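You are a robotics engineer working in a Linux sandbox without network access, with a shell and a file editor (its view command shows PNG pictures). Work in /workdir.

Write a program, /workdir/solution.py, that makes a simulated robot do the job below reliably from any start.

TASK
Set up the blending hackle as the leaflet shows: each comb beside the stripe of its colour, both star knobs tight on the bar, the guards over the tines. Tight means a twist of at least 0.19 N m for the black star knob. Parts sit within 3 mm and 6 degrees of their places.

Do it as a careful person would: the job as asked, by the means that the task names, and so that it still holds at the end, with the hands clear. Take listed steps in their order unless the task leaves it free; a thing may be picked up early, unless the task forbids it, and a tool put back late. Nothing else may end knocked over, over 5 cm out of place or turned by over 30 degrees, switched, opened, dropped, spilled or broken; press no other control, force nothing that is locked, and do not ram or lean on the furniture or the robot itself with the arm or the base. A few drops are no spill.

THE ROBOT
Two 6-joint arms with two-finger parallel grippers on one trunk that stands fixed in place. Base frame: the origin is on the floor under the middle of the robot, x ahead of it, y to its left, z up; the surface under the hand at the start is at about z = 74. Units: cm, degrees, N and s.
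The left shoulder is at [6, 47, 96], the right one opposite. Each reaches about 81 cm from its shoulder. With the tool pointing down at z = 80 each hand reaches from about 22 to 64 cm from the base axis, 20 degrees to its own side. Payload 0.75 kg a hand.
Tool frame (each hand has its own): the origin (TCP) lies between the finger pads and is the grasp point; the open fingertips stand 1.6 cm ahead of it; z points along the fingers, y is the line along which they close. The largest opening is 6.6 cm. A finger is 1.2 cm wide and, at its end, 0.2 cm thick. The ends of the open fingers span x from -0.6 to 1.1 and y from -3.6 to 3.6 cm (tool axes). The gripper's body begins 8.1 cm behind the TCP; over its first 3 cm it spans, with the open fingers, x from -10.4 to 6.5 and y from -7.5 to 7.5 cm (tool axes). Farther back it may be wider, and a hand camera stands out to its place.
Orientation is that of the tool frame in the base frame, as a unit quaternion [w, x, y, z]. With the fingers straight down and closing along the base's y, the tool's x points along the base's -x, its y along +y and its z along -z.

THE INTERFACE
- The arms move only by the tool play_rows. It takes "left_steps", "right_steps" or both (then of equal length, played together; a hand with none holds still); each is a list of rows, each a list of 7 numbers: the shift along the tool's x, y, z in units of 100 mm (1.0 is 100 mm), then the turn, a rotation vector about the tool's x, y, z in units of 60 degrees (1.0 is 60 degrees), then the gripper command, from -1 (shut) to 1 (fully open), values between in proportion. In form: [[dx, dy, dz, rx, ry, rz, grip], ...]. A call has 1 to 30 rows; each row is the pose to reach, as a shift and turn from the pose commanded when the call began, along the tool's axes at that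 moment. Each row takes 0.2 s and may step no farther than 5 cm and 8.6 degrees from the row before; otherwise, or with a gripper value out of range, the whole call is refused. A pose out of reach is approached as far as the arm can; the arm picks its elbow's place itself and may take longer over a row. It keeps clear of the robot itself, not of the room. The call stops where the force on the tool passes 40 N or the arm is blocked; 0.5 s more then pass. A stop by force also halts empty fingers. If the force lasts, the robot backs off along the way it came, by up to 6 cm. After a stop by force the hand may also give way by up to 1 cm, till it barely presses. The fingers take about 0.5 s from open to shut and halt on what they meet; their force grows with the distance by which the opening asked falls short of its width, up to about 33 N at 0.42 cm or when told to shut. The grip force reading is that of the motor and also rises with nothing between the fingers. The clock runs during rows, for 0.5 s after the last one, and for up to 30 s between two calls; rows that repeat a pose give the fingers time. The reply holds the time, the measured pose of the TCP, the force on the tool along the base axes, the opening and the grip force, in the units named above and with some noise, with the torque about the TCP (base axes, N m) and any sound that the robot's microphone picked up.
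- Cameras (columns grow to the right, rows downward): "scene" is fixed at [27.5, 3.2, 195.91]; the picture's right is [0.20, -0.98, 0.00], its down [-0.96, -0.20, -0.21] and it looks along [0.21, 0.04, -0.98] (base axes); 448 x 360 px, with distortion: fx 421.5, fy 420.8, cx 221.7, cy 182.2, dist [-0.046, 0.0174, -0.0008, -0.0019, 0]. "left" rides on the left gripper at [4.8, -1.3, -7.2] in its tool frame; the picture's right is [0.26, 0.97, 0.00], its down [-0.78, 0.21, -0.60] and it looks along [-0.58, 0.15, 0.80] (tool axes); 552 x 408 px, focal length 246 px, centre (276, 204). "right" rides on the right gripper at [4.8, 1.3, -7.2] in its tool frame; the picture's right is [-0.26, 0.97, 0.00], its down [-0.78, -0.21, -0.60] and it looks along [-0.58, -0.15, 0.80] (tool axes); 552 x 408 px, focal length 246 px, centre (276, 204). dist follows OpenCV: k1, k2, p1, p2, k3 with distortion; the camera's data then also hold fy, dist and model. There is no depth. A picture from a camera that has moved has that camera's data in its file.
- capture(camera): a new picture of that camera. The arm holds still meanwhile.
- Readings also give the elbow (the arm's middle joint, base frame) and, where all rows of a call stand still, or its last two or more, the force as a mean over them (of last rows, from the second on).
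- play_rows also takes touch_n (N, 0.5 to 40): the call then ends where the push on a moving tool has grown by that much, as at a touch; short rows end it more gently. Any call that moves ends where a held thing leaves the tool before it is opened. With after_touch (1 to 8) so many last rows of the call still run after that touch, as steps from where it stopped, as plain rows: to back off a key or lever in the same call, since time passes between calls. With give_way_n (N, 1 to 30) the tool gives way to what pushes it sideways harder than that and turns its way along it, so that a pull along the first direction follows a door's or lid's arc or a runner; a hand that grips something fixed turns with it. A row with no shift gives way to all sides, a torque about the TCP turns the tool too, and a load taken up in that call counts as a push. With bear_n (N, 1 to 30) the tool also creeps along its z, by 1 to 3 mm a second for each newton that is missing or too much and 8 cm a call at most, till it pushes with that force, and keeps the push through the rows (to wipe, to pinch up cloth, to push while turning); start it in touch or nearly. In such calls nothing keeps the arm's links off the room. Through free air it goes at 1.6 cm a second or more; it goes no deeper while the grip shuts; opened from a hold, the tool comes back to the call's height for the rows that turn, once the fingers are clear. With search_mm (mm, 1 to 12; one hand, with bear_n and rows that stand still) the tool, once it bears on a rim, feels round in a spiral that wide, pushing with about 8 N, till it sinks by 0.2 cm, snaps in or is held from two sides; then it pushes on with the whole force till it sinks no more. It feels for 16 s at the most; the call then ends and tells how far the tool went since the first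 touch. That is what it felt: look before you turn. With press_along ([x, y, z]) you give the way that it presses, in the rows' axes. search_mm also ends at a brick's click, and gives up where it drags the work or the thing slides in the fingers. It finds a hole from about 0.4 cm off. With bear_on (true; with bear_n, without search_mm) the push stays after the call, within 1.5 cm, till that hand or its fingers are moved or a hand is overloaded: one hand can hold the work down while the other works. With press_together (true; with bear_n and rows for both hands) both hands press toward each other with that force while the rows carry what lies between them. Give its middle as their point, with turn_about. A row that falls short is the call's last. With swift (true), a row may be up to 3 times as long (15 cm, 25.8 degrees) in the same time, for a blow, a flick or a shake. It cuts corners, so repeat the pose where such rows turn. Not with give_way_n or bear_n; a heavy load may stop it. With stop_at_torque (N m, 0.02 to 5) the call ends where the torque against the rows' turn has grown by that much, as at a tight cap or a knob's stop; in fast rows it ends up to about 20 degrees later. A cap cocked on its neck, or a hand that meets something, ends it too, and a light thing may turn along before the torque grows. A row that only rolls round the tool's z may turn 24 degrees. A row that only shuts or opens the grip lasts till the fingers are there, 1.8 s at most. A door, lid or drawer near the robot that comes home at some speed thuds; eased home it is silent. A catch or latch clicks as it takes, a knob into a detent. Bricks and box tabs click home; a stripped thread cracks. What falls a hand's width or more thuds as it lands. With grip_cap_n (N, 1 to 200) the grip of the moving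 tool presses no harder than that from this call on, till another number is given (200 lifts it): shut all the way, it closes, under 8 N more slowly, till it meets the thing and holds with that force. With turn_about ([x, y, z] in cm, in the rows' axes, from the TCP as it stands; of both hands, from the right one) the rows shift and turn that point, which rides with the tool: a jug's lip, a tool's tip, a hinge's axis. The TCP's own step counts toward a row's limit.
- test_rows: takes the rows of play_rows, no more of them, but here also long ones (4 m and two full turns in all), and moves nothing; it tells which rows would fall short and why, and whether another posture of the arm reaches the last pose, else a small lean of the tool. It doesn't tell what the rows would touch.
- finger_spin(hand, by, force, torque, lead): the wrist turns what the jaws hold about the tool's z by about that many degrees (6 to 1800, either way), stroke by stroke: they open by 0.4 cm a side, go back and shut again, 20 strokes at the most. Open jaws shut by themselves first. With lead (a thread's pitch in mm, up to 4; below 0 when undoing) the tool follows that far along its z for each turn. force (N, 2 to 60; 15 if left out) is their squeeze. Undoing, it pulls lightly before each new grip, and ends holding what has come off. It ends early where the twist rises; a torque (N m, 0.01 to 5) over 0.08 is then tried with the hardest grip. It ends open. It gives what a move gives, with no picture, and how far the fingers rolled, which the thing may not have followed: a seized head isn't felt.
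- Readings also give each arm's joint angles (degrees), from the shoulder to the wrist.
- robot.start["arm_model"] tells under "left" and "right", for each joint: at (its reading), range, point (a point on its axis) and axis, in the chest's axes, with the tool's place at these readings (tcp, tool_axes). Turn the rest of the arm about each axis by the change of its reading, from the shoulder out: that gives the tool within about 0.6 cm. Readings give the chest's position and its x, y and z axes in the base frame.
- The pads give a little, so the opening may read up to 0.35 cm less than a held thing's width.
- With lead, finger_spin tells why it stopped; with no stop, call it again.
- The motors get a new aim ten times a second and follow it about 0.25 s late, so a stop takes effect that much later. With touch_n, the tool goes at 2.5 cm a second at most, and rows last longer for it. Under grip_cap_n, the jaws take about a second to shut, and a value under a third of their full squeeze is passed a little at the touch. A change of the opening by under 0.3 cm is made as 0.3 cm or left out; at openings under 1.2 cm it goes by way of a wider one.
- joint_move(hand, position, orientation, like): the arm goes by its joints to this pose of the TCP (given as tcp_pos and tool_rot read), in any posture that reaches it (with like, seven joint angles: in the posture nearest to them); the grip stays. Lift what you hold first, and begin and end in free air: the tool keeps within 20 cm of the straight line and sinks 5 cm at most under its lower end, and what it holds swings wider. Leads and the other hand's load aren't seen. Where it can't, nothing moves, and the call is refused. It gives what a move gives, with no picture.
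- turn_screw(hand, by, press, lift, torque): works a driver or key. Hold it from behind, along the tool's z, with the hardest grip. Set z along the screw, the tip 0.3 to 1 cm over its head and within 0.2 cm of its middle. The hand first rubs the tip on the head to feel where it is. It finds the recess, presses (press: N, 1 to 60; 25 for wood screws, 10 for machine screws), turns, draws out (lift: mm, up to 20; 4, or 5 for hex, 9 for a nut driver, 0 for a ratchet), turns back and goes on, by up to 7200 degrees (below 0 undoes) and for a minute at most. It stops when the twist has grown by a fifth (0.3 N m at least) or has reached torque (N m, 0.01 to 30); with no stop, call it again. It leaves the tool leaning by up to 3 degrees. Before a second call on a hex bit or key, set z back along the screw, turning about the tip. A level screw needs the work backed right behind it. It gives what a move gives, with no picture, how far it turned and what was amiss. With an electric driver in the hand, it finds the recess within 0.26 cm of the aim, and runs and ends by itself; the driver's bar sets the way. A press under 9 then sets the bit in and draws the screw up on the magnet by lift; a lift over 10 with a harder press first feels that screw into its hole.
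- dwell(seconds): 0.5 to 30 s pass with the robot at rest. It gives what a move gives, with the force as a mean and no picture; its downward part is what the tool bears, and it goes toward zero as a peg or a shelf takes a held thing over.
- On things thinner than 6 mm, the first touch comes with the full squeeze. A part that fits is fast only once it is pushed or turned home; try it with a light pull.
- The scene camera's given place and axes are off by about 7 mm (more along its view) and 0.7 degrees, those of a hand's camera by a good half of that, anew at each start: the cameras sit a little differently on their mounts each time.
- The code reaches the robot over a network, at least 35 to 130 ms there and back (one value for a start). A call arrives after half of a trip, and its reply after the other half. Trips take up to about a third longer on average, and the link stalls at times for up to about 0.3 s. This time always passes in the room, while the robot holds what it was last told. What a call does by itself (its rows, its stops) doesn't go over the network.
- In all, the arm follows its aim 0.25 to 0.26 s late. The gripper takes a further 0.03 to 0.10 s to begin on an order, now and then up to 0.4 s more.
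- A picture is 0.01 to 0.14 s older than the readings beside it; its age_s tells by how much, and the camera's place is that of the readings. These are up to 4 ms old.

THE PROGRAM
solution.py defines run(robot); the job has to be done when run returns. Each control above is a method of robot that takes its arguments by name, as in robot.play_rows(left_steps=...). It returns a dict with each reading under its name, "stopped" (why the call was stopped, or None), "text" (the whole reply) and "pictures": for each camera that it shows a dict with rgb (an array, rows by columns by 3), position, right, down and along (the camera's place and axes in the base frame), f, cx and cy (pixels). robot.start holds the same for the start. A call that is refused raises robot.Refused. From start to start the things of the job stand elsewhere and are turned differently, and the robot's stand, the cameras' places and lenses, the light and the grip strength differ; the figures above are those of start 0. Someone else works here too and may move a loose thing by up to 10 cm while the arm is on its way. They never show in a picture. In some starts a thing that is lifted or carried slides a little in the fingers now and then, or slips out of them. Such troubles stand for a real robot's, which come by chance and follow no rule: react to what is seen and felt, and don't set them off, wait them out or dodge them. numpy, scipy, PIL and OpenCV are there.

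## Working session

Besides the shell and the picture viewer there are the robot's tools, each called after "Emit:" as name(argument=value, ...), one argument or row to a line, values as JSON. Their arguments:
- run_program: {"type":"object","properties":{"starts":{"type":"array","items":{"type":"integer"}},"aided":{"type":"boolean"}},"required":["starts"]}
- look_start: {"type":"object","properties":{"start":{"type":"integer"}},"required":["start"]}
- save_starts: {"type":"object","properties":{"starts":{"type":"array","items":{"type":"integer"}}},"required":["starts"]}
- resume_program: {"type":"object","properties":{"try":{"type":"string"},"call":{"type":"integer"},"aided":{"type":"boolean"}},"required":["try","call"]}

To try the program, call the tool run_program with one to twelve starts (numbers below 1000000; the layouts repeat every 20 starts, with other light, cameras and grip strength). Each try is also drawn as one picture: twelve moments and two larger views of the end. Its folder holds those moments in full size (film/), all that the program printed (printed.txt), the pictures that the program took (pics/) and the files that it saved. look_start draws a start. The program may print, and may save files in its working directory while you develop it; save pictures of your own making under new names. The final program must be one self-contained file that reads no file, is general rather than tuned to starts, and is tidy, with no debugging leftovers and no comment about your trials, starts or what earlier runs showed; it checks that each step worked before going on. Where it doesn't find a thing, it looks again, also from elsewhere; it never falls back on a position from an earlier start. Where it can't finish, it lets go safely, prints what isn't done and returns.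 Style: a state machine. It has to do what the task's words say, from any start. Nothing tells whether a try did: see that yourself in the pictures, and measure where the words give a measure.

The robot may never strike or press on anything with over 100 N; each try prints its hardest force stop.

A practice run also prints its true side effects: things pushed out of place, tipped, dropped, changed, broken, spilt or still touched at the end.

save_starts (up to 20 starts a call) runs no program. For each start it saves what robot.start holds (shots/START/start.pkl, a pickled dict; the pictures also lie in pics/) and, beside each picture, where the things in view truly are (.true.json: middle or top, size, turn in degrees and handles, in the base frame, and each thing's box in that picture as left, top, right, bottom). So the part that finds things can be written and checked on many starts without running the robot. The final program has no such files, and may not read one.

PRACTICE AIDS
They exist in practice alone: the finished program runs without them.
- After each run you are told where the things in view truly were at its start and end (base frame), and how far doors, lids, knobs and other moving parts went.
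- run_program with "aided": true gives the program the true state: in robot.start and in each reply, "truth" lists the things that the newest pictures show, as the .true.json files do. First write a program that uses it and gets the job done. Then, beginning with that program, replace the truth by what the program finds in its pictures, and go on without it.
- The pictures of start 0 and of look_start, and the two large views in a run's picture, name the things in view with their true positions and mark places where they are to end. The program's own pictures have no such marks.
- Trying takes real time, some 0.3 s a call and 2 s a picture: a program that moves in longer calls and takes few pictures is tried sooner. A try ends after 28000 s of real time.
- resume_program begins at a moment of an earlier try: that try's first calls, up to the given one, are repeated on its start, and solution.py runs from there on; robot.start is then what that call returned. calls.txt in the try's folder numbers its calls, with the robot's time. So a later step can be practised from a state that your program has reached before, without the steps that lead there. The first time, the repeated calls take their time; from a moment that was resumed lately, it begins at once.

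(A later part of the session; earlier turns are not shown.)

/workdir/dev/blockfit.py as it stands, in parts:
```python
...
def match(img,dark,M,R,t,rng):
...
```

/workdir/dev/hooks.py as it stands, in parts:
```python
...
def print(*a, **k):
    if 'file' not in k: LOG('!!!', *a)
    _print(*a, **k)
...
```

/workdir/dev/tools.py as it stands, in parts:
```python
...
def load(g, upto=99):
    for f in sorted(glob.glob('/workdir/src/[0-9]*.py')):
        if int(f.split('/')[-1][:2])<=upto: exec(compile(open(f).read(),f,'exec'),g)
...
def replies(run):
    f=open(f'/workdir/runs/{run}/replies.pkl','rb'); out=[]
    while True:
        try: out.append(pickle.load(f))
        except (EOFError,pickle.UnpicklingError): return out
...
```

```bash
cd /workdir && cat dev/hooks.py dev/g.py dev/sum.sh dev/lg.sh dev/ed.py; ls runs | tail -30; df -h /workdir
```

```text
# ---- dev hooks
import pickle as _pickle, time as _time, traceback as _tb, sys as _sys, copyreg as _cr
np.set_printoptions(linewidth=220, suppress=True, precision=2)
_logf = None
_T0 = _time.time()
VIEWS = []; FITS = []
STOP = globals().get('STOP')
def LOG(*a):
    global _logf
    if _logf is None: _logf = open(globals().get('LOGNAME', 'log.txt'), 'w')
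    print(*a, file=_logf, flush=True)
class Recorder:
    def __init__(s, robot):
        s._r = robot; s.start = robot.start; s.Refused = robot.Refused; s.n = 0
        s._f = open('replies.pkl', 'wb') if getattr(robot, 'replay', False) is not True else None
        s._dump(('start', {}, dict(robot.start)))
    def _dump(s, x):
        if s._f: _pickle.dump(x, s._f); s._f.flush()
    def __getattr__(s, k):
        def call(**kw):
            try: rep = getattr(s._r, k)(**kw)
            except s.Refused as e:
                s._dump((k, kw, str(e))); LOG('REFUSED', k, e); raise
            s.n += 1; s._dump((k, kw, dict(rep)))
            if k not in ('play_rows', 'capture') or rep.get('stopped'): LOG('#%d' % s.n, 'STOP', k, {a: b for a, b in kw.items() if 'steps' not in a}, rep['text'].split('\n')[0][:300])
            if 'sound' in rep['text'] or 'heard' in rep['text']: LOG('#%d' % s.n, 'SOUND', [l for l in rep['text'].split('\n') if 'sound' in l or 'heard' in l])
            return rep
        return call
_drive, _view, _grip, _fit = drive, Arm.view, grip, fit_pose
def drive(paths, free=True, **o):
    r = _drive(paths, free, **o)
    for s, path in paths.items():
        want = s.pose_at(path[-1])
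        LOG('    #%d t%.0f' % (s.robot.n, s.reply['clock']), s.name[0], 'rows', len(path), 'tip', s.tips, 'miss', s.tips - (want @ TIPS)[:3, 3], 'lean %.0f' % (180 - tilt_of(s.pose)), 'w', s.width, 'F', s.reply[s.name + '_contact_force'], '' if free else 'push %s twist %.2f' % (s.push(), s.twist()))
    return r
def _view2(s, picture=None):
    v = _view(s, picture); v.n = s.robot.n; v.width = s.width
    if getattr(s.robot._r, 'replay', False) is True: VIEWS.append(v)
    if 'JOB' in globals() and globals().get('VIEWFILE', s.robot._f):
        import zlib
        fr = _sys._getframe(1); chain = []; loc = {}
        while fr:
            chain.append(fr.f_code.co_name)
            for k in ('seat', 'rim', 'rest'):
                if k in fr.f_locals: loc.setdefault(k, fr.f_locals[k])
            for k in ('part', 'knob'):
                if isinstance(fr.f_locals.get(k), Part): loc.setdefault('part', id(fr.f_locals[k]))
            fr = fr.f_back
        with open(globals().get('VIEWFILE', 'views.pkl'), 'ab') as f: _pickle.dump((v.n, s.name, [c for c in chain if c not in ('outer', '<dictcomp>')][:4], loc, zlib.compress(_pickle.dumps(_state(JOB)))), f)
    return v
def fit_pose(views, model, pose, sigma, reaches=(6, 4, 3, 2, 1.5), screens=(), prior=None, contrast=5.0):
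    f = _fit(views, model, pose, sigma, reaches, screens, prior, contrast); f.views, f.model, f.screens, f.guess = views, model, screens, pose
    return f
def grip(arms, opening):
    _grip(arms, opening)
    for s in arms: LOG('    #%d grip' % s.robot.n, s.name[0], '%.1f' % opening, '->', s.width, s.reply[s.name + '_grip_force'])
Arm.view = _view2
def _P(p): return '%s yaw %.0f tilt %.0f' % (p[:3, 3], yaw_of(p), tilt_of(p))
def _watch(cls, name, tell):
    """logs a method's local variables when it ends"""
    inner = getattr(cls, name)
    def outer(*a, **k):
        got = {}
        def prof(fr, ev, arg):
            if ev == 'return' and fr.f_code is inner.__code__: got.update(fr.f_locals)
        def tr(fr, ev, arg):
            if fr.f_code is inner.__code__:
                fr.f_trace_lines = False
                def loc(fr, ev, arg):
                    if ev == 'return': got.update(fr.f_locals)
                    return loc
                _sys.settrace(lambda *x: None); return loc
        old = _sys.gettrace(); _sys.settrace(tr); r = None
        try:
            r = inner(*a, **k); return r
        finally:
            _sys.settrace(old)
            try:
                L = type('L', (), got); f = got.get('fit'); v = got.get('view')
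                if f is not None and v is not None and VIEWS: FITS.append((name, v, f))
                LOG('  ' + name, '#%d%s' % (v.n, v.arm.name[0]) if v is not None else '', 'share %.2f n %d' % (f.share, f.count) if f is not None else '', tell(L, r))
            except Exception as e: LOG('  ' + name, 'log failed', repr(e))
    setattr(cls, name, outer)
_watch(Room, 'see_block', lambda L, r: 'NONE' if r is None else '%s surprise %.0f resid %s' % (_P(L.self.block), L.self.calibration.surprise, difference(L.self.block, L.seen)))
_watch(Room, 'see_tray', lambda L, r: _P(L.fit.pose) + ' surprise %.0f' % getattr(L.self.calibration, 'surprise', -1))
_watch(Room, 'spot', lambda L, r: L.kind.name + ' edge %.1f ' % L.self.edge + ''.join('\n      %s %.2f %d' % (_P(f.pose), f.share, f.count) for f in L.fits) + '\n      -> %d' % len(r))
_watch(Hands, 'sight', lambda L, r: '%s %s off %s' % (L.kind.name, _P(L.fit.pose), difference(L.part.pose, L.fit.pose)))
_watch(Hands, 'see_held', lambda L, r: '%s moved %s' % (L.kind.name, difference(L.arm.taken, L.arm.hold)))
_watch(Hands, 'aim', lambda L, r: 'MISS %s' % (' '.join(map(str, r[1])) if r else None))
_watch(Hands, 'seated', lambda L, r: 'CONFIRM %s %s denials %d views %d %s' % (L.kind.name, r is not None, L.denials, len(L.views), difference(L.fit.guess, L.fit.pose)))
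_watch(KnobKind, 'fit_seated', lambda L, r: 'KNOB %.2f %d z %.2f' % (r.share, r.count, r.pose[2, 3] - 80.6))
_watch(Job, 'tighten', lambda L, r: 'TIGHT %s' % np.array(L.twists))
_watch(Arm, 'feel', lambda L, r: 'FEEL %s %s' % (L.self.tips, L.self.reply['text'].split('\n')[-1][:300]))
_watch(Job, 'pull', lambda L, r: 'PULL %s lean %d gone %.1f' % (np.array([L.side, L.end, L.heading, L.length]), L.lean, getattr(L, 'gone', -1)))
_watch(Tow, 'plan', lambda L, r: 'fault %.1f %s' % r)
for _n, _t in globals().get('WATCH', {}).items(): _watch(*_n, _t)
_step = Job.step
class _Pick(_pickle.Pickler):
    def persistent_id(s, o):
        if isinstance(o, Recorder): return 'robot'
        if isinstance(o, Kind): return o.name
        if isinstance(o, type) and o.__name__ in ('Job', 'Arm', 'Part', 'Calibration'): return 'class ' + o.__name__
def _state(j):
    """plain data of a job"""
    parts = {id(p): p for p in j.loose + j.fitted + [a.part for a in j.arms if a.part]}
    def enc(o):
        if isinstance(o, Part): return ('part', id(o))
        if isinstance(o, Kind): return ('kind', o.name)
        if isinstance(o, list): return [enc(x) for x in o]
        return o
    d = lambda o, skip: {k: enc(v) for k, v in vars(o).items() if k not in skip}
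    return dict(job=d(j, ('arms', 'left', 'right', 'robot', 'calibration')), arms=[d(a, ('robot', 'reply')) for a in j.arms],
                cal=d(j.calibration, ('arms',)), parts={k: d(p, ()) for k, p in parts.items()})
def _restore(j, st):
    kinds = {k.name: k for k in SEATS}; parts = {k: Part.__new__(Part) for k in st['parts']}
    def dec(o):
        if isinstance(o, tuple) and len(o) == 2 and isinstance(o[0], str) and o[0] == 'part': return parts[o[1]]
        if isinstance(o, tuple) and len(o) == 2 and isinstance(o[0], str) and o[0] == 'kind': return kinds[o[1]]
        if isinstance(o, list): return [dec(x) for x in o]
        return o
    for o, d in [(j, st['job']), (j.calibration, st['cal']), *zip(j.arms, st['arms']), *((parts[k], d) for k, d in st['parts'].items())]:
        vars(o).update({k: dec(v) for k, v in d.items()})
    return parts
def _step2(s, state):
    LOG('=== %s #%d t%.0f real %.0f' % (state.name, s.robot.n, max(a.reply['clock'] for a in s.arms), _time.time() - _T0))
    if s.robot._f and state is not State.CHOOSE:
        with open('states.pkl', 'ab') as f: _pickle.dump((s.robot.n, state.name, _state(s)), f)
    if STOP and STOP(s, state): return State.END
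    return _step(s, state)
Job.step = _step2
_print = print
def print(*a, **k):
    if 'file' not in k: LOG('!!!', *a)
    _print(*a, **k)
def run(robot):
    global JOB
    r = Recorder(robot)
    try:
        JOB = Job(r)
        if 'RESUME' in globals():
            import base64
            n, name, st = _pickle.loads(base64.b64decode(RESUME)); _restore(JOB, st); r.n = n; state = State[name]
            while state is not State.END: state = JOB.step(state)
        else: JOB.run()
    except Exception as e:
        if type(e).__name__ == 'EndOfReplay': raise
        LOG(_tb.format_exc()); print('EXC', repr(e))
    LOG('real time %.0f' % (_time.time() - _T0))
"""from g import * : the present sources and the dev tools"""
import sys; sys.path.insert(0,'/workdir/dev')
from play import *; from tools import *
g=fresh(); globals().update({k:v for k,v in g.items() if k not in('print','run') and not k.startswith('__')})
def runs(pat): return sorted((d.split('/')[-1] for p in pat.split(',') for d in glob.glob('/workdir/runs/'+p)),key=lambda d:(d[:3],int(d.split('start')[1])))
def D(v,items,scale=2,crop=None,gamma=.8): return draw(g,v,items,scale=scale,crop=crop,gamma=gamma)
GREEN,REDC,CYAN=(0,255,0),(255,0,0),(0,255,255)
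#!/bin/bash
# sum.sh 'glob' [from state regex] : the main events of runs
for d in /workdir/runs/$1; do echo "#### $(basename $d)"; grep -E "^===|!!!|STOP|SOUND|EXC|Error|TIGHT " $d/log.txt | grep -v "CHOOSE\|stop_at_torque" | sed 's/  */ /g; s/\[ /[/g; s/ t[0-9]* real.*//; s/=== /|/; s/|COMB #/c/; s/|TOW #/t/' | cut -c1-110 | head -${2:-60} | tr '\n' ' ' | sed 's/|CALIBRATE #0 |SURVEY #0 //'; echo; done
#!/bin/bash
# lg.sh run from to : log lines between two call numbers
awk -v a=$2 -v b=$3 '{ if (match($0,/#[0-9]+/)) n=substr($0,RSTART+1,RLENGTH-1)+0; if (n>=a && n<=b) print }' /workdir/runs/$1/log.txt | sed 's/  */ /g; s/\[ /[/g; s/ \]/]/g' | cut -c1-${4:-170}
def sub(path, a, b, count=1):
    path='/workdir/'+path; s = open(path).read(); assert a in s, (path, a); open(path, 'w').write(s.replace(a, b, count))
def between(path, a, b, new):
    path='/workdir/'+path; s = open(path).read(); i = s.index(a); j = s.index(b, i) if b else len(s); open(path, 'w').write(s[:i] + new + s[j:])
018_start4
019_start1
020_start0
020_start10
020_start2
020_start3
020_start4
020_start5
020_start6
020_start7
020_start8
020_start9
021_start0
021_start1
021_start5
021_start9
022_start0
022_start1
022_start5
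022_start9
023_start0
023_start10
023_start11
023_start13
023_start2
023_start3
023_start4
023_start6
023_start7
023_start8
Filesystem      Size  Used Avail Use% Mounted on
/dev/vda        252G  6.8G   75G   9% /
```

```bash
cd /workdir && ./dev/sum.sh '023_*' 45 | cut -c1-1500; ls runs/023_start6 runs/023_start6/film; cat dev/play.py dev/tools.py
```

```text
#### 023_start0
t16 t36 t48 t64 t81 t99 c99 c119 c142 c161 c181 c200 c220 c239 |BAR #258 |BAR #271 #296 STOP play_rows {'bear_n': 8, 'search_mm': 4, 'press_along': [0.3880410709725504, -0.005163223501452929, 0 #319 STOP play_rows {'bear_n': 8, 'search_mm': 4, 'press_along': [0.44950175425503597, 0.029911813007303358, 0 |KNOB #330 |KNOB #342 |KNOB #354 |KNOB #367 |KNOB #379 |KNOB #391 |KNOB #403 !!! knob: the fingers can't get at the knob |KNOB #405 !!! knob: the fingers can't get at the knob |RECOVER #405 |SURVEY #405 |KNOB #429 |KNOB #441 |KNOB #453 |KNOB #465 |KNOB #477 !!! knob: the left hand can't reach there |RECOVER #486 |SURVEY #491 |KNOB #515 |KNOB #527 |KNOB #539 !!! knob: the left hand can't reach there |RECOVER #548 
#### 023_start10
t16 t33 t52 t69 t84 c84 c110 c129 c148 c169 c196 c219 c238 |BAR #259 |BAR #272 |KNOB #304 !!! knob: the knob lies otherwise than it seemed |STAND_UP #306 |KNOB #318 |KNOB #331 |KNOB #344 |KNOB #356 |KNOB #368 |KNOB #380 |KNOB #392 |KNOB #404 |KNOB #416 |KNOB #428 |KNOB #440 |KNOB #452 |KNOB #464 |KNOB #476 |KNOB #488 |KNOB #500 |KNOB #512 |KNOB #524 |KNOB #536 |KNOB #548 |KNOB #560 |KNOB #572 |KNOB #584 |KNOB #596 |KNOB #608 
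#### 023_start11
t16 t31 t48 c48 c74 c101 c136 c155 c174 c194 c219 |BAR #238 |BAR #252 #274 STOP play_rows {'bear_n': 8, 'search_mm': 4, 'press_along': [0.380480639718028, 0.00035900983446268605, 0 |KNOB #285 |KNOB #298 |TIGHTEN #318 #325 SOUND ['heard: thud']  tighten #326l share 0.10 n 10 TIGHT [] !!! tighten: the knob is not on its stud |RECOVER #326 |SURVEY #326 |KNOB #352 |KNOB #366 !!! knob: the fingers can't get at the knob |KNOB #371 |KNOB #384 |TIGHTEN #404  tighten TIGHT [] !!! tighten: something is in the left hand's way |RECOVER #406 |SURVEY #406 |TIGHTEN #430  tighten #581l share 0.90 n 94 TIGHT [0.05 0.03 0.02 0.09 0.01 0.13 0.06 0. 0.06 0.09 0.23 0.03 0.18 0.32] !!! choose: no knob is to be seen |RECOVER #587 
#### 023_start13
t16 t35 t54 t71 t86 c86 c105 c132 c151 c170 c189 c208 c231 |BAR #254 |BAR #268 #301 STOP play_rows {'bear_n': 8, 'search_mm': 4, 'press_along': [0.3822522767853465, 0.0054317381106247, 0.92 |KNOB #353 |KNOB #365 |TIGHTEN #383  tighten #500l share 0.93 n 110 TIGHT [0.02 0.05 0.01 0.08 0.17 0.51] |KNOB #506 !!! knob: the knob lies otherwise than it seemed |STAND_UP #509 !!! stand_up: something is in the right hand's way |RECOVER #510 |SURVEY #510 |STAND_UP #532 #533 STOP play_rows {} clock: 905.3 !!! stand_up: the right arm was stopped: stopped in row 15 (right hand): the force on the tool passed its limi |RECOVER #533 |SURVEY #533 |STAND_UP #555 !!! stand_up: something is in the right hand's way |RECOVER #556 
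#### 023_start2
t16 t37 t54 t68 t79 t93 c93 c115 c136 c163 c184 c203 c226 c249 |BAR #268 |BAR #282 #314 STOP play_rows {'bear_n': 8, 'search_mm': 4, 'press_along': [0.3864183235445721, 0.0023525866767608343, 0 !!! bar: something is in the right hand's way |RECOVER #322 |SURVEY #322 |KNOB #341 !!! knob: the right hand can't reach there |RECOVER #351 |SURVEY #357 |KNOB #381 |KNOB #395 |KNOB #408 |KNOB #420 !!! knob: the fingers can't get at the knob |KNOB #422 |KNOB #435 |KNOB #448 !!! knob: the fingers can't get at the knob 
#### 023_start3
t16 t32 #44 STOP play_rows {} clock: 86.8 t49 t64 c64 c84 c105 c124 c143 c169 c190 c209 |BAR #228 |BAR #241 |KNOB #270 !!! knob: the knob does not stay in one place |RECOVER #278 |SURVEY #278 |KNOB #302 !!! knob: the knob does not stay in one place |RECOVER #311 |SURVEY #311 |KNOB #335 |KNOB #351 !!! knob: the fingers can't get at the knob |RECOVER #352 |SURVEY #352 |KNOB #375 !!! knob: the fingers can't get at the knob |RECOVER #375 
#### 023_start4
t16 t30 t48 t66 c66 c86 c106 c125 c151 c174 c193 c218 |BAR #239 !!! bar: the fingers can't get at the bar |RECOVER #240 |SURVEY #240 |BAR #260 !!! bar: the fingers can't get at the bar |BAR #262 !!! bar: the fingers can't get at the bar |RECOVER #262 |SURVEY #262 |BAR #283 !!! bar: the fingers can't get at the bar 
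#### 023_start6
t16 t31 t52 c52 c75 c94 c114 c135 c154 c174 c193 |BAR #214 |BAR #227 #258 STOP play_rows {'bear_n': 8, 'search_mm': 4, 'press_along': [0.38070705351721884, -0.002804242024581883,  !!! bar: something is in the right hand's way |RECOVER #266 |SURVEY #266 |KNOB #285 |KNOB #299 |TIGHTEN #317  tighten #449l share 0.93 n 96 TIGHT [0.05 0. 0.04 0.07 0.07 0.04 0.12 0.06 0.11 0.36] |KNOB #455 |TIGHTEN #475  tighten #478r share 0.96 n 90 TIGHT [] !!! tighten: something is in the right hand's way |RECOVER #479 |SURVEY #479 |TIGHTEN #498  tighten #624r share 0.76 n 72 TIGHT [0.06 0.05 0.03 0.07 0.19 0.07 0.19 0.35] |GUARD #630 !!! guard: the guard does not sit in its place |RECOVER #658 |SURVEY #658 |GUARD #679 !!! guard: the guard does not sit in its place |RECOVER #704 
#### 023_start7
t16 t30 t45 t64 t83 c83 c111 c131 c180 c200 c221 c240 c259 |BAR #284 !!! bar: the fingers can't get at the bar |RECOVER #285 |SURVEY #285 |BAR #305 !!! bar: the fingers can't get at the bar |RECOVER #306 |SURVEY #306 |BAR #326 !!! bar: the fingers can't get at the bar |RECOVER #327 |SURVEY #327 |BAR #347 !!! bar: the fingers can't get at the bar |RECOVER #348 
#### 023_start8
t16 t30 t48 t63 t81 t94 c94 c121 c144 c164 c186 c209 c229 c274 |BAR #293 |BAR #309 |KNOB #341 |KNOB #354 |KNOB #367 |KNOB #379 !!! knob: the fingers can't get at the knob |KNOB #383 |KNOB #395 |KNOB #407 |KNOB #419 !!! knob: the knob does not stay in one place |RECOVER #427 |SURVEY #427 |KNOB #451 !!! knob: the fingers can't get at the knob |KNOB #454 |KNOB #466 !!! knob: the fingers can't get at the knob 
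runs/023_start6:
calls.txt
film
film.png
log.txt
pics
printed.txt
replies.pkl
solution.py
states.pkl
views.pkl

runs/023_start6/film:
00_0s.png
01_48s.png
02_91s.png
03_152s.png
04_216s.png
05_300s.png
06_421s.png
07_583s.png
08_767s.png
09_949s.png
10_1112s.png
11_1290s.png
"""replays a recorded run through the present dev build; gives its globals"""
import sys; sys.path.insert(0,'/workdir/dev')
import tools, glob, numpy as np, re, pickle
def fresh(log='/workdir/tmp/log.txt', pre=''):
    g={'LOGNAME':log}
    for f in sorted(glob.glob('/workdir/src/[0-9]*.py')): exec(compile(open(f).read(),f,'exec'),g)
    exec(pre,g); exec(compile(open('/workdir/dev/hooks.py').read(),'hooks','exec'),g); return g
def replay(run,upto=None,pre='',g=None):
    g=g or fresh(pre=pre)
    try: g['run'](tools.Replay(run,upto))
    except tools.EndOfReplay as e: print('end of replay',e)
    return g
def states(run):
    f=open(f'/workdir/runs/{run}/states.pkl','rb'); out=[]
    while True:
        try: out.append(pickle.load(f))
        except EOFError: return out
def survey_views(g,run,k=0):
    """a job after the k-th survey of a run, and that survey's views (screens not yet added)"""
    S=states(run); i=[n for n,s in enumerate(S) if s[1]=='SURVEY'][k]; R=tools.replies(run)
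    class Rb: start=R[0][2]; Refused=Exception
    j=g['Job'](Rb); after=S[i+1] if i+1<len(S) else None
    g['_restore'](j,after[2]); V=[]; n=0
    for name,kw,rep in R[1:]:
        if isinstance(rep,str): continue
        n+=1
        if n>after[0]: break
        if 'left_tcp_pos' in rep:
            for a in j.arms: a.read(rep)
        if n>S[i][0]:
            for c,p in rep.get('pictures',{}).items():
                a=getattr(j,c); v=g['_view'](a,p); v.n=n; V.append(v)
    j.loose=[]; return j,V

import functools, zlib
@functools.lru_cache(1)
def _replies(run): return [r for r in tools.replies(run) if not isinstance(r[2],str)]
def index(run):
    f=open(f'/workdir/runs/{run}/views.pkl','rb'); out=[]
    while True:
        try: out.append(pickle.load(f))
        except EOFError: return out
def moments(g,run,test):
    """job, view and locals at each picture of a run for which test(n, callers) holds"""
    R=_replies(run); first=index(run)[0][0]; off=0 if first<5 else states(run)[0][0]
    for n,hand,chain,loc,z in index(run):
        if not test(n,chain): continue
        class Rb: start=R[0][2]; Refused=Exception
        j=g['Job'](Rb); parts=g['_restore'](j,pickle.loads(zlib.decompress(z))); a=getattr(j,hand)
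        v=g['_view'](a,R[n-off][2]['pictures'][hand]); v.n=n; v.chain=chain
        yield j,v,{**loc,'part':parts.get(loc.get('part'))}
def job_at(g,run,n):
    """the job as it stood when the state at call n began"""
    R=tools.replies(run)[:1] if False else None
    f=open(f'/workdir/runs/{run}/replies.pkl','rb'); st=pickle.load(f)[2]
    class Rb: start=st; Refused=Exception
    j=g['Job'](Rb); f=open(f'/workdir/runs/{run}/states.pkl','rb')
    while True:
        s=pickle.load(f)
        if s[0]>=n: break
    g['_restore'](j,s[2]); return j
import sys, glob, pickle, json
sys.path.insert(0,'/workdir/dev')
import numpy as np
np.set_printoptions(linewidth=200,suppress=True,precision=2)
def load(g, upto=99):
    for f in sorted(glob.glob('/workdir/src/[0-9]*.py')):
        if int(f.split('/')[-1][:2])<=upto: exec(compile(open(f).read(),f,'exec'),g)
def draw(g, view, items, scale=2, crop=None, rot=True, gamma=1.0):
    """items: (pose, rows or model, colour)"""
    cv2=g['cv2']
    im=cv2.resize((255*(np.clip(view.rgb,0,255)/255)**gamma).astype('u1'),None,fx=scale,fy=scale,interpolation=cv2.INTER_CUBIC)
    allp=[]
    for it in items:
        pose,model,col=it[:3]; screens=it[3] if len(it)>3 else ()
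        rows=model(g['apply'](g['inverse'](pose),view.eye)) if callable(model) else np.array(model,float)
        P=g['apply'](pose,rows[:,:3])
        if callable(model): P=P[view.shows(P,screens)]
        px=view.project(P); allp.append(px)
        for u in (px+.5)*scale-.5:
            if abs(u).max()<5000: cv2.circle(im,(int(u[0]*16),int(u[1]*16)),int(16*(1 if scale<4 else 1.5)),col,-1,cv2.LINE_AA,4)
    if crop is not None:
        if np.isscalar(crop):
            c=np.vstack(allp).mean(0) if len(np.vstack(allp)) else view.centre; crop=(c[0],c[1],crop,crop)
        w,h=int(crop[2]*scale),int(crop[3]*scale)
        im=cv2.getRectSubPix(im,(w,h),(float(round(crop[0]*scale)),float(round(crop[1]*scale))))
    return im[::-1,::-1].copy() if rot else im
def sheet(ims,cols,out='/workdir/tmp/a.png',labels=None):
    import cv2
    h=max(i.shape[0] for i in ims); w=max(i.shape[1] for i in ims)
    W=np.zeros(((len(ims)+cols-1)//cols*h,cols*w,3),'u1')
    for k,i in enumerate(ims):
        i=np.ascontiguousarray(i)
        if labels: cv2.putText(i,str(labels[k]),(3,14),0,.5,(255,255,0),1,cv2.LINE_AA)
        W[k//cols*h:k//cols*h+i.shape[0],k%cols*w:k%cols*w+i.shape[1]]=i
    cv2.imwrite(out,W[...,::-1])
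def replies(run):
    f=open(f'/workdir/runs/{run}/replies.pkl','rb'); out=[]
    while True:
        try: out.append(pickle.load(f))
        except (EOFError,pickle.UnpicklingError): return out
class EndOfReplay(Exception): pass
class Replay:
    replay=True
    class Refused(Exception): pass
    def __init__(s,run,upto=None): s.log=replies(run)[:upto and upto+1]; s.start=s.log[0][2]; s.i=0
    def __getattr__(s,k):
        def call(**kw):
            s.i+=1
            if s.i>=len(s.log) or s.log[s.i][0]!=k: raise EndOfReplay(s.i,k)
            if isinstance(s.log[s.i][2],str): raise s.Refused(s.log[s.i][2])
            return s.log[s.i][2]
        return call
def truth(s):
    T={}
    for f in glob.glob(f'/workdir/shots/{s%20}/pics/*.true.json'):
        for t in json.load(open(f))['things']: T[(t['name'],tuple(t['centre']))]=t
    return list(T.values())
def pics(g,run):
    """all views of a recorded run, with finger-calibrated but otherwise raw arms"""
    r=Replay(run); arms={h:g['Arm'](r,h) for h in('left','right')}; out=[]
    for h,a in arms.items(): a.find_fingers(r.start['pictures'][h])
    for n,(k,kw,rep) in enumerate(r.log):
        if isinstance(rep,str): continue
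        if 'left_tcp_pos' in rep:
            for a in arms.values(): a.read(rep)
        for c,p in rep.get('pictures',{}).items():
            if c in arms: v=arms[c].view(p); v.n=n; v.width=arms[c].width; out.append(v)
    return arms,out
def oldpics(g,run):
    """views from a run's pics folder (open fingers assumed)"""
    import cv2
    class R: pass
    r=R(); r.start=pickle.load(open('/workdir/shots/0/start.pkl','rb')); arms={h:g['Arm'](r,h) for h in('left','right')}; out=[]
    for f in sorted(glob.glob(f'/workdir/runs/{run}/pics/*.png')):
        n,h=f.split('/')[-1][:-4].split('_')
        if h not in arms: continue
        p=json.load(open(f[:-3]+'json')); p['rgb']=cv2.imread(f)[...,::-1]; a=arms[h]
        if n=='000': a.find_fingers(p)
        a.angles=g['backward'](a.shoulder,g['frame'](np.array([p['right'],p['down'],p['along']]).T,p['position'])@g['inverse'](g['CAMERAS'][h]))
        v=a.view(p); v.n=int(n); out.append(v)
    return arms,out
def shades(v,rot=True):
    S=lambda n:(v.shade(n)[...,None]+1)/2
    im=S('red')*[255,0,0]+S('blue')*[0,80,255]+S('wood')*[230,170,40]+S('table')*[0,150,0]+S('grey')*[150,150,150]
    im=np.clip(im*(1-S('black'))*(.4+.6*S('free')),0,255).astype('u1'); return im[::-1,::-1].copy() if rot else im
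def refine(g,model,P,obs,sigma,reach=2,its=4,prior=None,screens=(),spacing=None):
    """model(P)->model(eye); obs: list of [views,pose]; refines P and the poses"""
    G=type('G',(),g); P=np.array(P,float); n=len(P); P0=P.copy(); prior=np.ones(n)*.3 if prior is None else np.array(prior); pri=[o[1] for o in obs]
    ap,mv,inv=g['apply'],g['moved'],g['inverse']
    for it in range(its):
        H=np.diag(1/prior**2); b0=-(P-P0)/prior**2; sh=[]; rs=[]; ms=[model(P+1e-4*e) for e in np.eye(n)]; m0=model(P)
        for o,p0 in zip(obs,pri):
            sc=o[2] if len(o)>2 else screens
            f=g['fit_pose'](o[0],m0,o[1],sigma,(reach,reach),sc,prior=p0); o[1]=f.pose; sh.append(f.share); J=[];r=[]
            for v in o[0]:
                eye=ap(inv(f.pose),v.eye); rows=m0(eye); others=[m(eye) for m in ms]
                if len(rows)==0 or any(len(x)!=len(rows) for x in others): continue
                near=[x[np.linalg.norm(x[None,:,:3]-rows[:,None,:3],axis=2).argmin(1)] for x in others]
                k=v.shows(ap(f.pose,rows[:,:3]),sc)
                if not k.any(): continue
                px,nn,off,fo=g['match_edges'](v,f.pose,rows[k],reach,5)
                ch=[v.project(ap(mv(f.pose,1e-4*s),rows[k,:3]))-px for s in np.eye(6)]+[v.project(ap(f.pose,x[k,:3]))-px for x in near]
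                J.append(np.einsum('knd,nd->nk',1e4*np.array(ch),nn)[fo]); r.append(off[fo])
            if not J: continue
            J=np.vstack(J); r=np.concatenate(r); w=2/(1+(r/(reach/3))**2); rs.append(r)
            A=J.T@(J*w[:,None]); b=J.T@(w*r); S=np.array(sigma,float); A[:6,:6]+=np.diag(1/S**2); b[:6]-=g['difference'](p0,f.pose)/S**2
            Ai=np.linalg.inv(A[:6,:6]); H=H+A[6:,6:]-A[6:,:6]@Ai@A[:6,6:]; b0=b0+b[6:]-A[6:,:6]@Ai@b[:6]
        P=P+np.linalg.solve(H,b0)
    print(P.round(3).tolist(),'+-',np.sqrt(np.diag(np.linalg.inv(H))).round(3).tolist(),'share',np.round(np.percentile(sh,[0,25,50]),2),'med %.3f'%np.median(abs(np.concatenate(rs))))
    return P
def balanced(g,run):
    arms,V=oldpics(g,run)
    for a in arms.values():
        vs=[v for v in V if v.arm is a and v.n]; a.balance(vs[0])
        for v in vs[1:]: v.rgb=np.minimum(v.rgb*a.gains,255*a.gains.min()).astype('f4')
    return arms,V
def show(g,run,ns,cols=3,crop=(290,150,270,270),scale=2,gamma=.8):
    arms,V=pics(g,run); V={v.n:v for v in V if v.n}
    sheet([draw(g,V[n],[],scale=scale,crop=crop,gamma=gamma) for n in ns],cols,labels=ns)
```

View /workdir/start0/pics/000_scene.png

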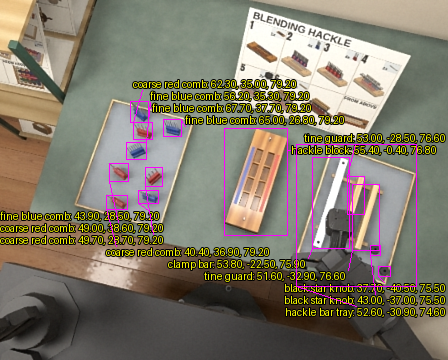

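```bash
cd /workdir && rm -rf runs/023_start10/pics; ./dev/lg.sh 023_start6 238 266 200 | grep -v see_block; echo; ./dev/lg.sh 023_start6 470 480 220
```

```text
 see_held #238l share 0.89 n 164 bar moved [0.1 -0.05 0.19 -0.55 0.53 0.28]
 see_held #239r share 0.86 n 153 bar moved [0.14 -0.01 -0.1 -2.07 0.02 0.2]
 aim #239r MISS [0.12 0.08 10.13] [0.2 0.12 10.13]
 #240 t377 l rows 7 tip [36.6 11.04 81.15] miss [0. 0.08 0.21] lean 22 w 2.25 F [-0.4, 1.1, 2.1] 
 #240 t377 r rows 7 tip [31.48 -9.66 81.41] miss [0.03 0.17 0.19] lean 22 w 2.25 F [1.2, 0.4, 2.8] 
 see_held #241l share 0.93 n 169 bar moved [0.12 -0.03 0.15 0.19 0.14 0.25]
 see_held #242r share 0.90 n 149 bar moved [-0. -0.04 -0.08 -0.01 0.8 -0.29]
 aim #242r MISS [-0.06 0.16 3.34] [-0.11 -0.03 3.43]
 #243 t379 l rows 4 tip [36.66 11.02 80.19] miss [0. 0.12 -0.] lean 22 w 2.25 F [-1.1, 2.6, 1.6] 
 #243 t379 r rows 4 tip [31.42 -9.68 80.46] miss [-0.14 -0.03 0.11] lean 22 w 2.25 F [0.6, 0.5, 3.3] 
 see_held #244l share 0.95 n 173 bar moved [0.11 -0.04 0.11 0.05 0.03 0.26]
 see_held #245r share 0.88 n 144 bar moved [-0.01 -0.02 0.02 0.09 0.33 -0.18]
 aim #245r MISS [-0.01 0.12 2.39] [-0.15 -0.05 2.51]
 #246 t380 l rows 2 tip [36.76 10.92 80.09] miss [0.11 0. -0.09] lean 22 w 2.25 F [-0.3, 2.3, -0.3] 
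 #246 t380 r rows 2 tip [31.58 -9.81 80.3] miss [0.02 -0.16 -0.04] lean 22 w 2.25 F [-4.7, -6.9, 1.9] 
 see_held #247l share 0.92 n 167 bar moved [0.11 -0.02 0.04 0.56 -0.35 0.15]
 see_held #248r share 0.88 n 144 bar moved [0.01 0.02 0.15 0.37 -0.47 0.03]
 aim #248r MISS [0.14 0.03 2.3] [0.01 -0.11 2.37]
 #249 t382 l rows 2 tip [36.76 10.94 80.09] miss [0.15 0.04 -0.1] lean 22 w 2.25 F [6.1, -3.1, -7.2] 
 #249 t382 r rows 1 tip [31.58 -9.79 80.28] miss [0.02 -0.09 -0.05] lean 22 w 2.25 F [-4.9, -6.9, 2.0] 
 see_held #250l share 0.91 n 164 bar moved [0.11 -0.02 0.03 0.36 -0.41 0.17]
 see_held #251r share 0.89 n 146 bar moved [0. 0.01 0.16 0.46 -0.48 0.02]
 aim #251r MISS [0.15 0.05 2.3] [0.03 -0.08 2.36]
 #252 t384 l rows 2 tip [36.69 11.01 80.03] miss [0.08 0.12 -0.15] lean 22 w 2.25 F [7.3, -4.0, -7.1] 
 #252 t384 r rows 2 tip [31.56 -9.76 80.21] miss [0.02 -0.05 -0.11] lean 22 w 2.25 F [-6.1, -7.9, 2.2] 
 see_held #253l share 0.93 n 167 bar moved [0.12 -0.01 0.06 0.39 -0.32 0.1]
 see_held #254r share 0.88 n 146 bar moved [-0.01 -0.01 0.1 0.12 -0.12 -0.16]
 aim #254r MISS [0.05 0.11 2.27] [-0. -0.07 2.28]
 #255 t385 l rows 3 tip [36.82 11.04 79.86] miss [0.19 0.13 0.5] lean 22 w 2.25 F [-0.5, 6.6, 10.1] push [4.2 -6.02 -8.02] twist 0.18
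 #255 t385 r rows 3 tip [31.66 -9.66 80.03] miss [0.1 0.04 0.5] lean 22 w 2.25 F [-5.4, -11.0, 19.0] push [5.64 8.49 -13.27] twist 0.05
 aim #257r MISS [0.16 0.15 2.15] [0.08 0. 2.14]
#258 STOP play_rows {'bear_n': 8, 'search_mm': 4, 'press_along': [0.38070705351721884, -0.002804242024581883, 0.924691448878438]} clock: 399.4
 feel FEEL [36.67 10.95 77.93] stopped in row 2 (left hand): it sank and bears again, or is held from two sides; the commanded pose is now the measured one
 feel FEEL [31.46 -9.73 77.85] chest axes: [[1.0, 0.0, 0.0], [0.0, 1.0, -0.0002], [0.0, 0.0002, 1.0]]
 aim #261r MISS [-0.1 -0.11 0.16] [-0.1 -0.06 -0.09]
 #262 t422 l rows 12 tip [36.52 10.86 77.75] miss [-0.2 -0.19 0.21] lean 23 w 2.25 F [-9.7, 8.7, 10.3] push [2.9 -2.46 -6.4] twist 0.01
 #262 t422 r rows 6 tip [31.49 -9.74 77.82] miss [-0.09 -0.1 0.08] lean 22 w 2.23 F [0.2, 2.0, 10.7] push [-0.97 -1.74 0.19] twist 0.10
 aim #264r MISS [-0.06 -0.05 0.04] [-0.1 -0.08 -0.11]
 #265 grip l 3.7 -> 3.66 0.3
 #265 grip r 3.7 -> 3.61 0.0
!!! bar: something is in the right hand's way
=== RECOVER #266 t425 real 403
=== SURVEY #266 t425 real 403

 #470 t838 r rows 4 tip [31.22 -11.25 80.7] miss [0.15 0.11 0.59] lean 12 w 2.44 F [-3.8, -2.6, 12.3] push [0.76 1.45 -4.86] twist 0.07
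 see_block #471r share 0.95 n 173 [33.67 0.8 77.6] yaw -102 tilt 0 surprise 0 resid [0.01 0. 0. -0.08 0.22 0.03]
 aim #471r MISS [0.16 0.15 0.96]
 feel FEEL [31.02 -11.54 80.32] chest axes: [[1.0, 0.0, 0.0001], [0.0, 1.0, -0.0002], [-0.0001, 0.0002, 1.0]]
 see_block #473r share 0.93 n 167 [33.66 0.78 77.6] yaw -102 tilt 0 surprise 0 resid [0.04 0. -0.01 -0.27 0.23 0.07]
 aim #473r MISS [-0.02 -0.08 0.61]
 #474 t857 r rows 4 tip [31.02 -11.56 80.3] miss [-0.03 -0.13 0.19] lean 12 w 2.44 F [-7.4, -2.7, 20.8] push [-1.63 -2.3 1.03] twist 0.01
 see_block #475r share 0.95 n 172 [33.66 0.77 77.6] yaw -102 tilt 0 surprise 0 resid [0.03 0. -0.02 -0.21 0.2 0.1]
 aim #475r MISS [-0.05 -0.12 0.59]
=== TIGHTEN #475 t857 real 876
 #476 t859 r rows 9 tip [30.89 -11.44 80.25] miss [-0.23 -0.27 -0.2] lean 12 w 2.44 F [-5.7, -2.3, 18.9] push [-0.51 -1. 4.58] twist 0.06
 #477 t862 r rows 13 tip [30.93 -11.46 80.27] miss [-0.19 -0.3 -0.18] lean 12 w 3.45 F [-0.3, -0.8, 0.1] 
 see_block #478r share 0.95 n 270 [33.66 0.76 77.6] yaw -102 tilt 0 surprise 0 resid [0.02 0.01 -0.05 -0. -0.19 0.07]
 fit_seated #478r KNOB 0.96 90 z 0.60
 tighten #478r share 0.96 n 90 TIGHT []
!!! tighten: something is in the right hand's way
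=== RECOVER #479 t866 real 887
=== SURVEY #479 t866 real 887
 #480 t870 r rows 17 tip [29.38 -34.73 105.76] miss [0.38 0.27 -0.24] lean 10 w 3.45 F [5.8, 2.4, 2.8] 
```

```bash
cd /workdir && cat > tmp/f1.py <<'E'
import sys; sys.path.insert(0,'/workdir/dev')
import tools,re
for run in ['023_start6','023_start2','023_start11','023_start13','023_start0']:
    f=open(f'/workdir/runs/{run}/replies.pkl','rb'); import pickle
    n=-1; last=0
    while True:
        try: k,kw,rep=pickle.load(f)
        except Exception: break
        if isinstance(rep,str): continue
        n+=1
        if 'search_mm' in kw:
            h='left' if 'left_steps' in kw else 'right'
            extra=[l for l in rep['text'].split('\n') if not re.match(r'(left|right)_|chest|clock',l)]
            print(run,n,h,'dt %.1f'%(rep['clock']-last),rep['stopped'] is not None,[x for x in rep.keys() if not re.match('left_|right_|chest|clock|text|stopped|pictures',x)],extra, rep[h+'_contact_force'])
        last=rep.get('clock',last)
E
python tmp/f1.py
```

```text
023_start6 258 left dt 14.0 True ["left joints allow a turn about the tool's z of", 'the left tool went since the first touch'] ["left joints allow a turn about the tool's z of: [70.0, -270.0]", 'the left tool went since the first touch: [-0.04, 0.08, -2.01]', 'stopped in row 2 (left hand): it sank and bears again, or is held from two sides; the commanded pose is now the measured one'] [-2.5, 1.2, 0.9]
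023_start6 259 right dt 18.6 False ["right joints allow a turn about the tool's z of", 'the right tool went since the first touch'] ["right joints allow a turn about the tool's z of: [230.0, -110.0]", 'the right tool went since the first touch: [-0.15, -0.13, -0.16]'] [9.0, 14.2, 4.0]
023_start6 472 right dt 17.1 False ["right joints allow a turn about the tool's z of", 'the right tool went since the first touch'] ["right joints allow a turn about the tool's z of: [210.0, -130.0]", 'the right tool went since the first touch: [-0.22, -0.33, -0.36]'] [3.9, 9.4, 12.9]
023_start2 314 left dt 17.3 True ["left joints allow a turn about the tool's z of", 'the left tool went since the first touch'] ["left joints allow a turn about the tool's z of: [110.0, -240.0]", 'the left tool went since the first touch: [0.02, -0.09, -2.07]', 'stopped in row 2 (left hand): it sank and bears again, or is held from two sides; the commanded pose is now the measured one'] [2.6, -2.6, -0.7]
023_start2 315 right dt 18.9 False ["right joints allow a turn about the tool's z of", 'the right tool went since the first touch'] ["right joints allow a turn about the tool's z of: [260.0, -90.0]", 'the right tool went since the first touch: [-0.18, -0.07, -0.21]'] [10.1, 11.1, 5.8]
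023_start11 274 left dt 12.4 True ["left joints allow a turn about the tool's z of", 'the left tool went since the first touch'] ["left joints allow a turn about the tool's z of: [190.0, -160.0]", 'the left tool went since the first touch: [0.02, 0.14, -1.93]', 'stopped in row 2 (left hand): it sank and bears again, or is held from two sides; the commanded pose is now the measured one'] [-0.9, 0.3, 0.0]
023_start11 275 right dt 19.2 False ["right joints allow a turn about the tool's z of", 'the right tool went since the first touch'] ["right joints allow a turn about the tool's z of: [290.0, -60.0]", 'the right tool went since the first touch: [-0.05, 0.05, -0.05]'] [2.9, 0.1, 5.6]
023_start11 315 left dt 17.0 False ["left joints allow a turn about the tool's z of", 'the left tool went since the first touch'] ["left joints allow a turn about the tool's z of: [180.0, -160.0]", 'the left tool went since the first touch: [0.03, -0.02, -0.09]'] [-1.2, -6.8, 7.7]
023_start11 401 left dt 17.0 False ["left joints allow a turn about the tool's z of", 'the left tool went since the first touch'] ["left joints allow a turn about the tool's z of: [180.0, -160.0]", 'the left tool went since the first touch: [-0.05, 0.09, -0.31]'] [9.1, -12.7, 4.9]
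023_start13 300 left dt 17.0 False ["left joints allow a turn about the tool's z of", 'the left tool went since the first touch'] ["left joints allow a turn about the tool's z of: [130.0, -210.0]", 'the left tool went since the first touch: [0.35, -0.08, 0.0]'] [0.6, 0.7, 12.6]
023_start13 301 right dt 15.2 True ["right joints allow a turn about the tool's z of", 'the right tool went since the first touch'] ["right joints allow a turn about the tool's z of: [260.0, -80.0]", 'the right tool went since the first touch: [-0.17, -0.01, -1.45]', 'stopped in row 2 (right hand): it sank and bears again, or is held from two sides; the commanded pose is now the measured one'] [-3.4, -2.2, 0.6]
023_start13 323 left dt 17.0 False ["left joints allow a turn about the tool's z of", 'the left tool went since the first touch'] ["left joints allow a turn about the tool's z of: [130.0, -210.0]", 'the left tool went since the first touch: [0.05, -0.09, -0.1]'] [5.4, -1.6, 10.3]
023_start13 324 right dt 16.7 False ["right joints allow a turn about the tool's z of", 'the right tool went since the first touch'] ["right joints allow a turn about the tool's z of: [260.0, -80.0]", 'the right tool went since the first touch: [-0.2, -0.24, -0.09]'] [1.7, 0.6, 9.8]
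023_start0 296 left dt 9.0 True ["left joints allow a turn about the tool's z of", 'the left tool went since the first touch'] ["left joints allow a turn about the tool's z of: [90.0, -250.0]", 'the left tool went since the first touch: [-0.07, 0.04, -0.63]', 'stopped in row 2 (left hand): it sank and bears again, or is held from two sides; the commanded pose is now the measured one'] [-2.7, 2.1, 0.7]
023_start0 297 right dt 17.4 False ["right joints allow a turn about the tool's z of", 'the right tool went since the first touch'] ["right joints allow a turn about the tool's z of: [240.0, -110.0]", 'the right tool went since the first touch: [-0.36, -0.16, -0.15]'] [10.6, 16.2, 6.3]
023_start0 319 left dt 4.1 True ["left joints allow a turn about the tool's z of", 'the left tool went since the first touch'] ["left joints allow a turn about the tool's z of: [90.0, -260.0]", 'the left tool went since the first touch: [-0.08, -0.06, -2.08]', 'stopped in row 2 (left hand): it sank and bears again, or is held from two sides; the commanded pose is now the measured one'] [0.4, -0.5, -0.9]
023_start0 320 right dt 18.6 False ["right joints allow a turn about the tool's z of", 'the right tool went since the first touch'] ["right joints allow a turn about the tool's z of: [230.0, -110.0]", 'the right tool went since the first touch: [-0.29, 0.02, -0.21]'] [2.9, -1.3, 6.8]
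```

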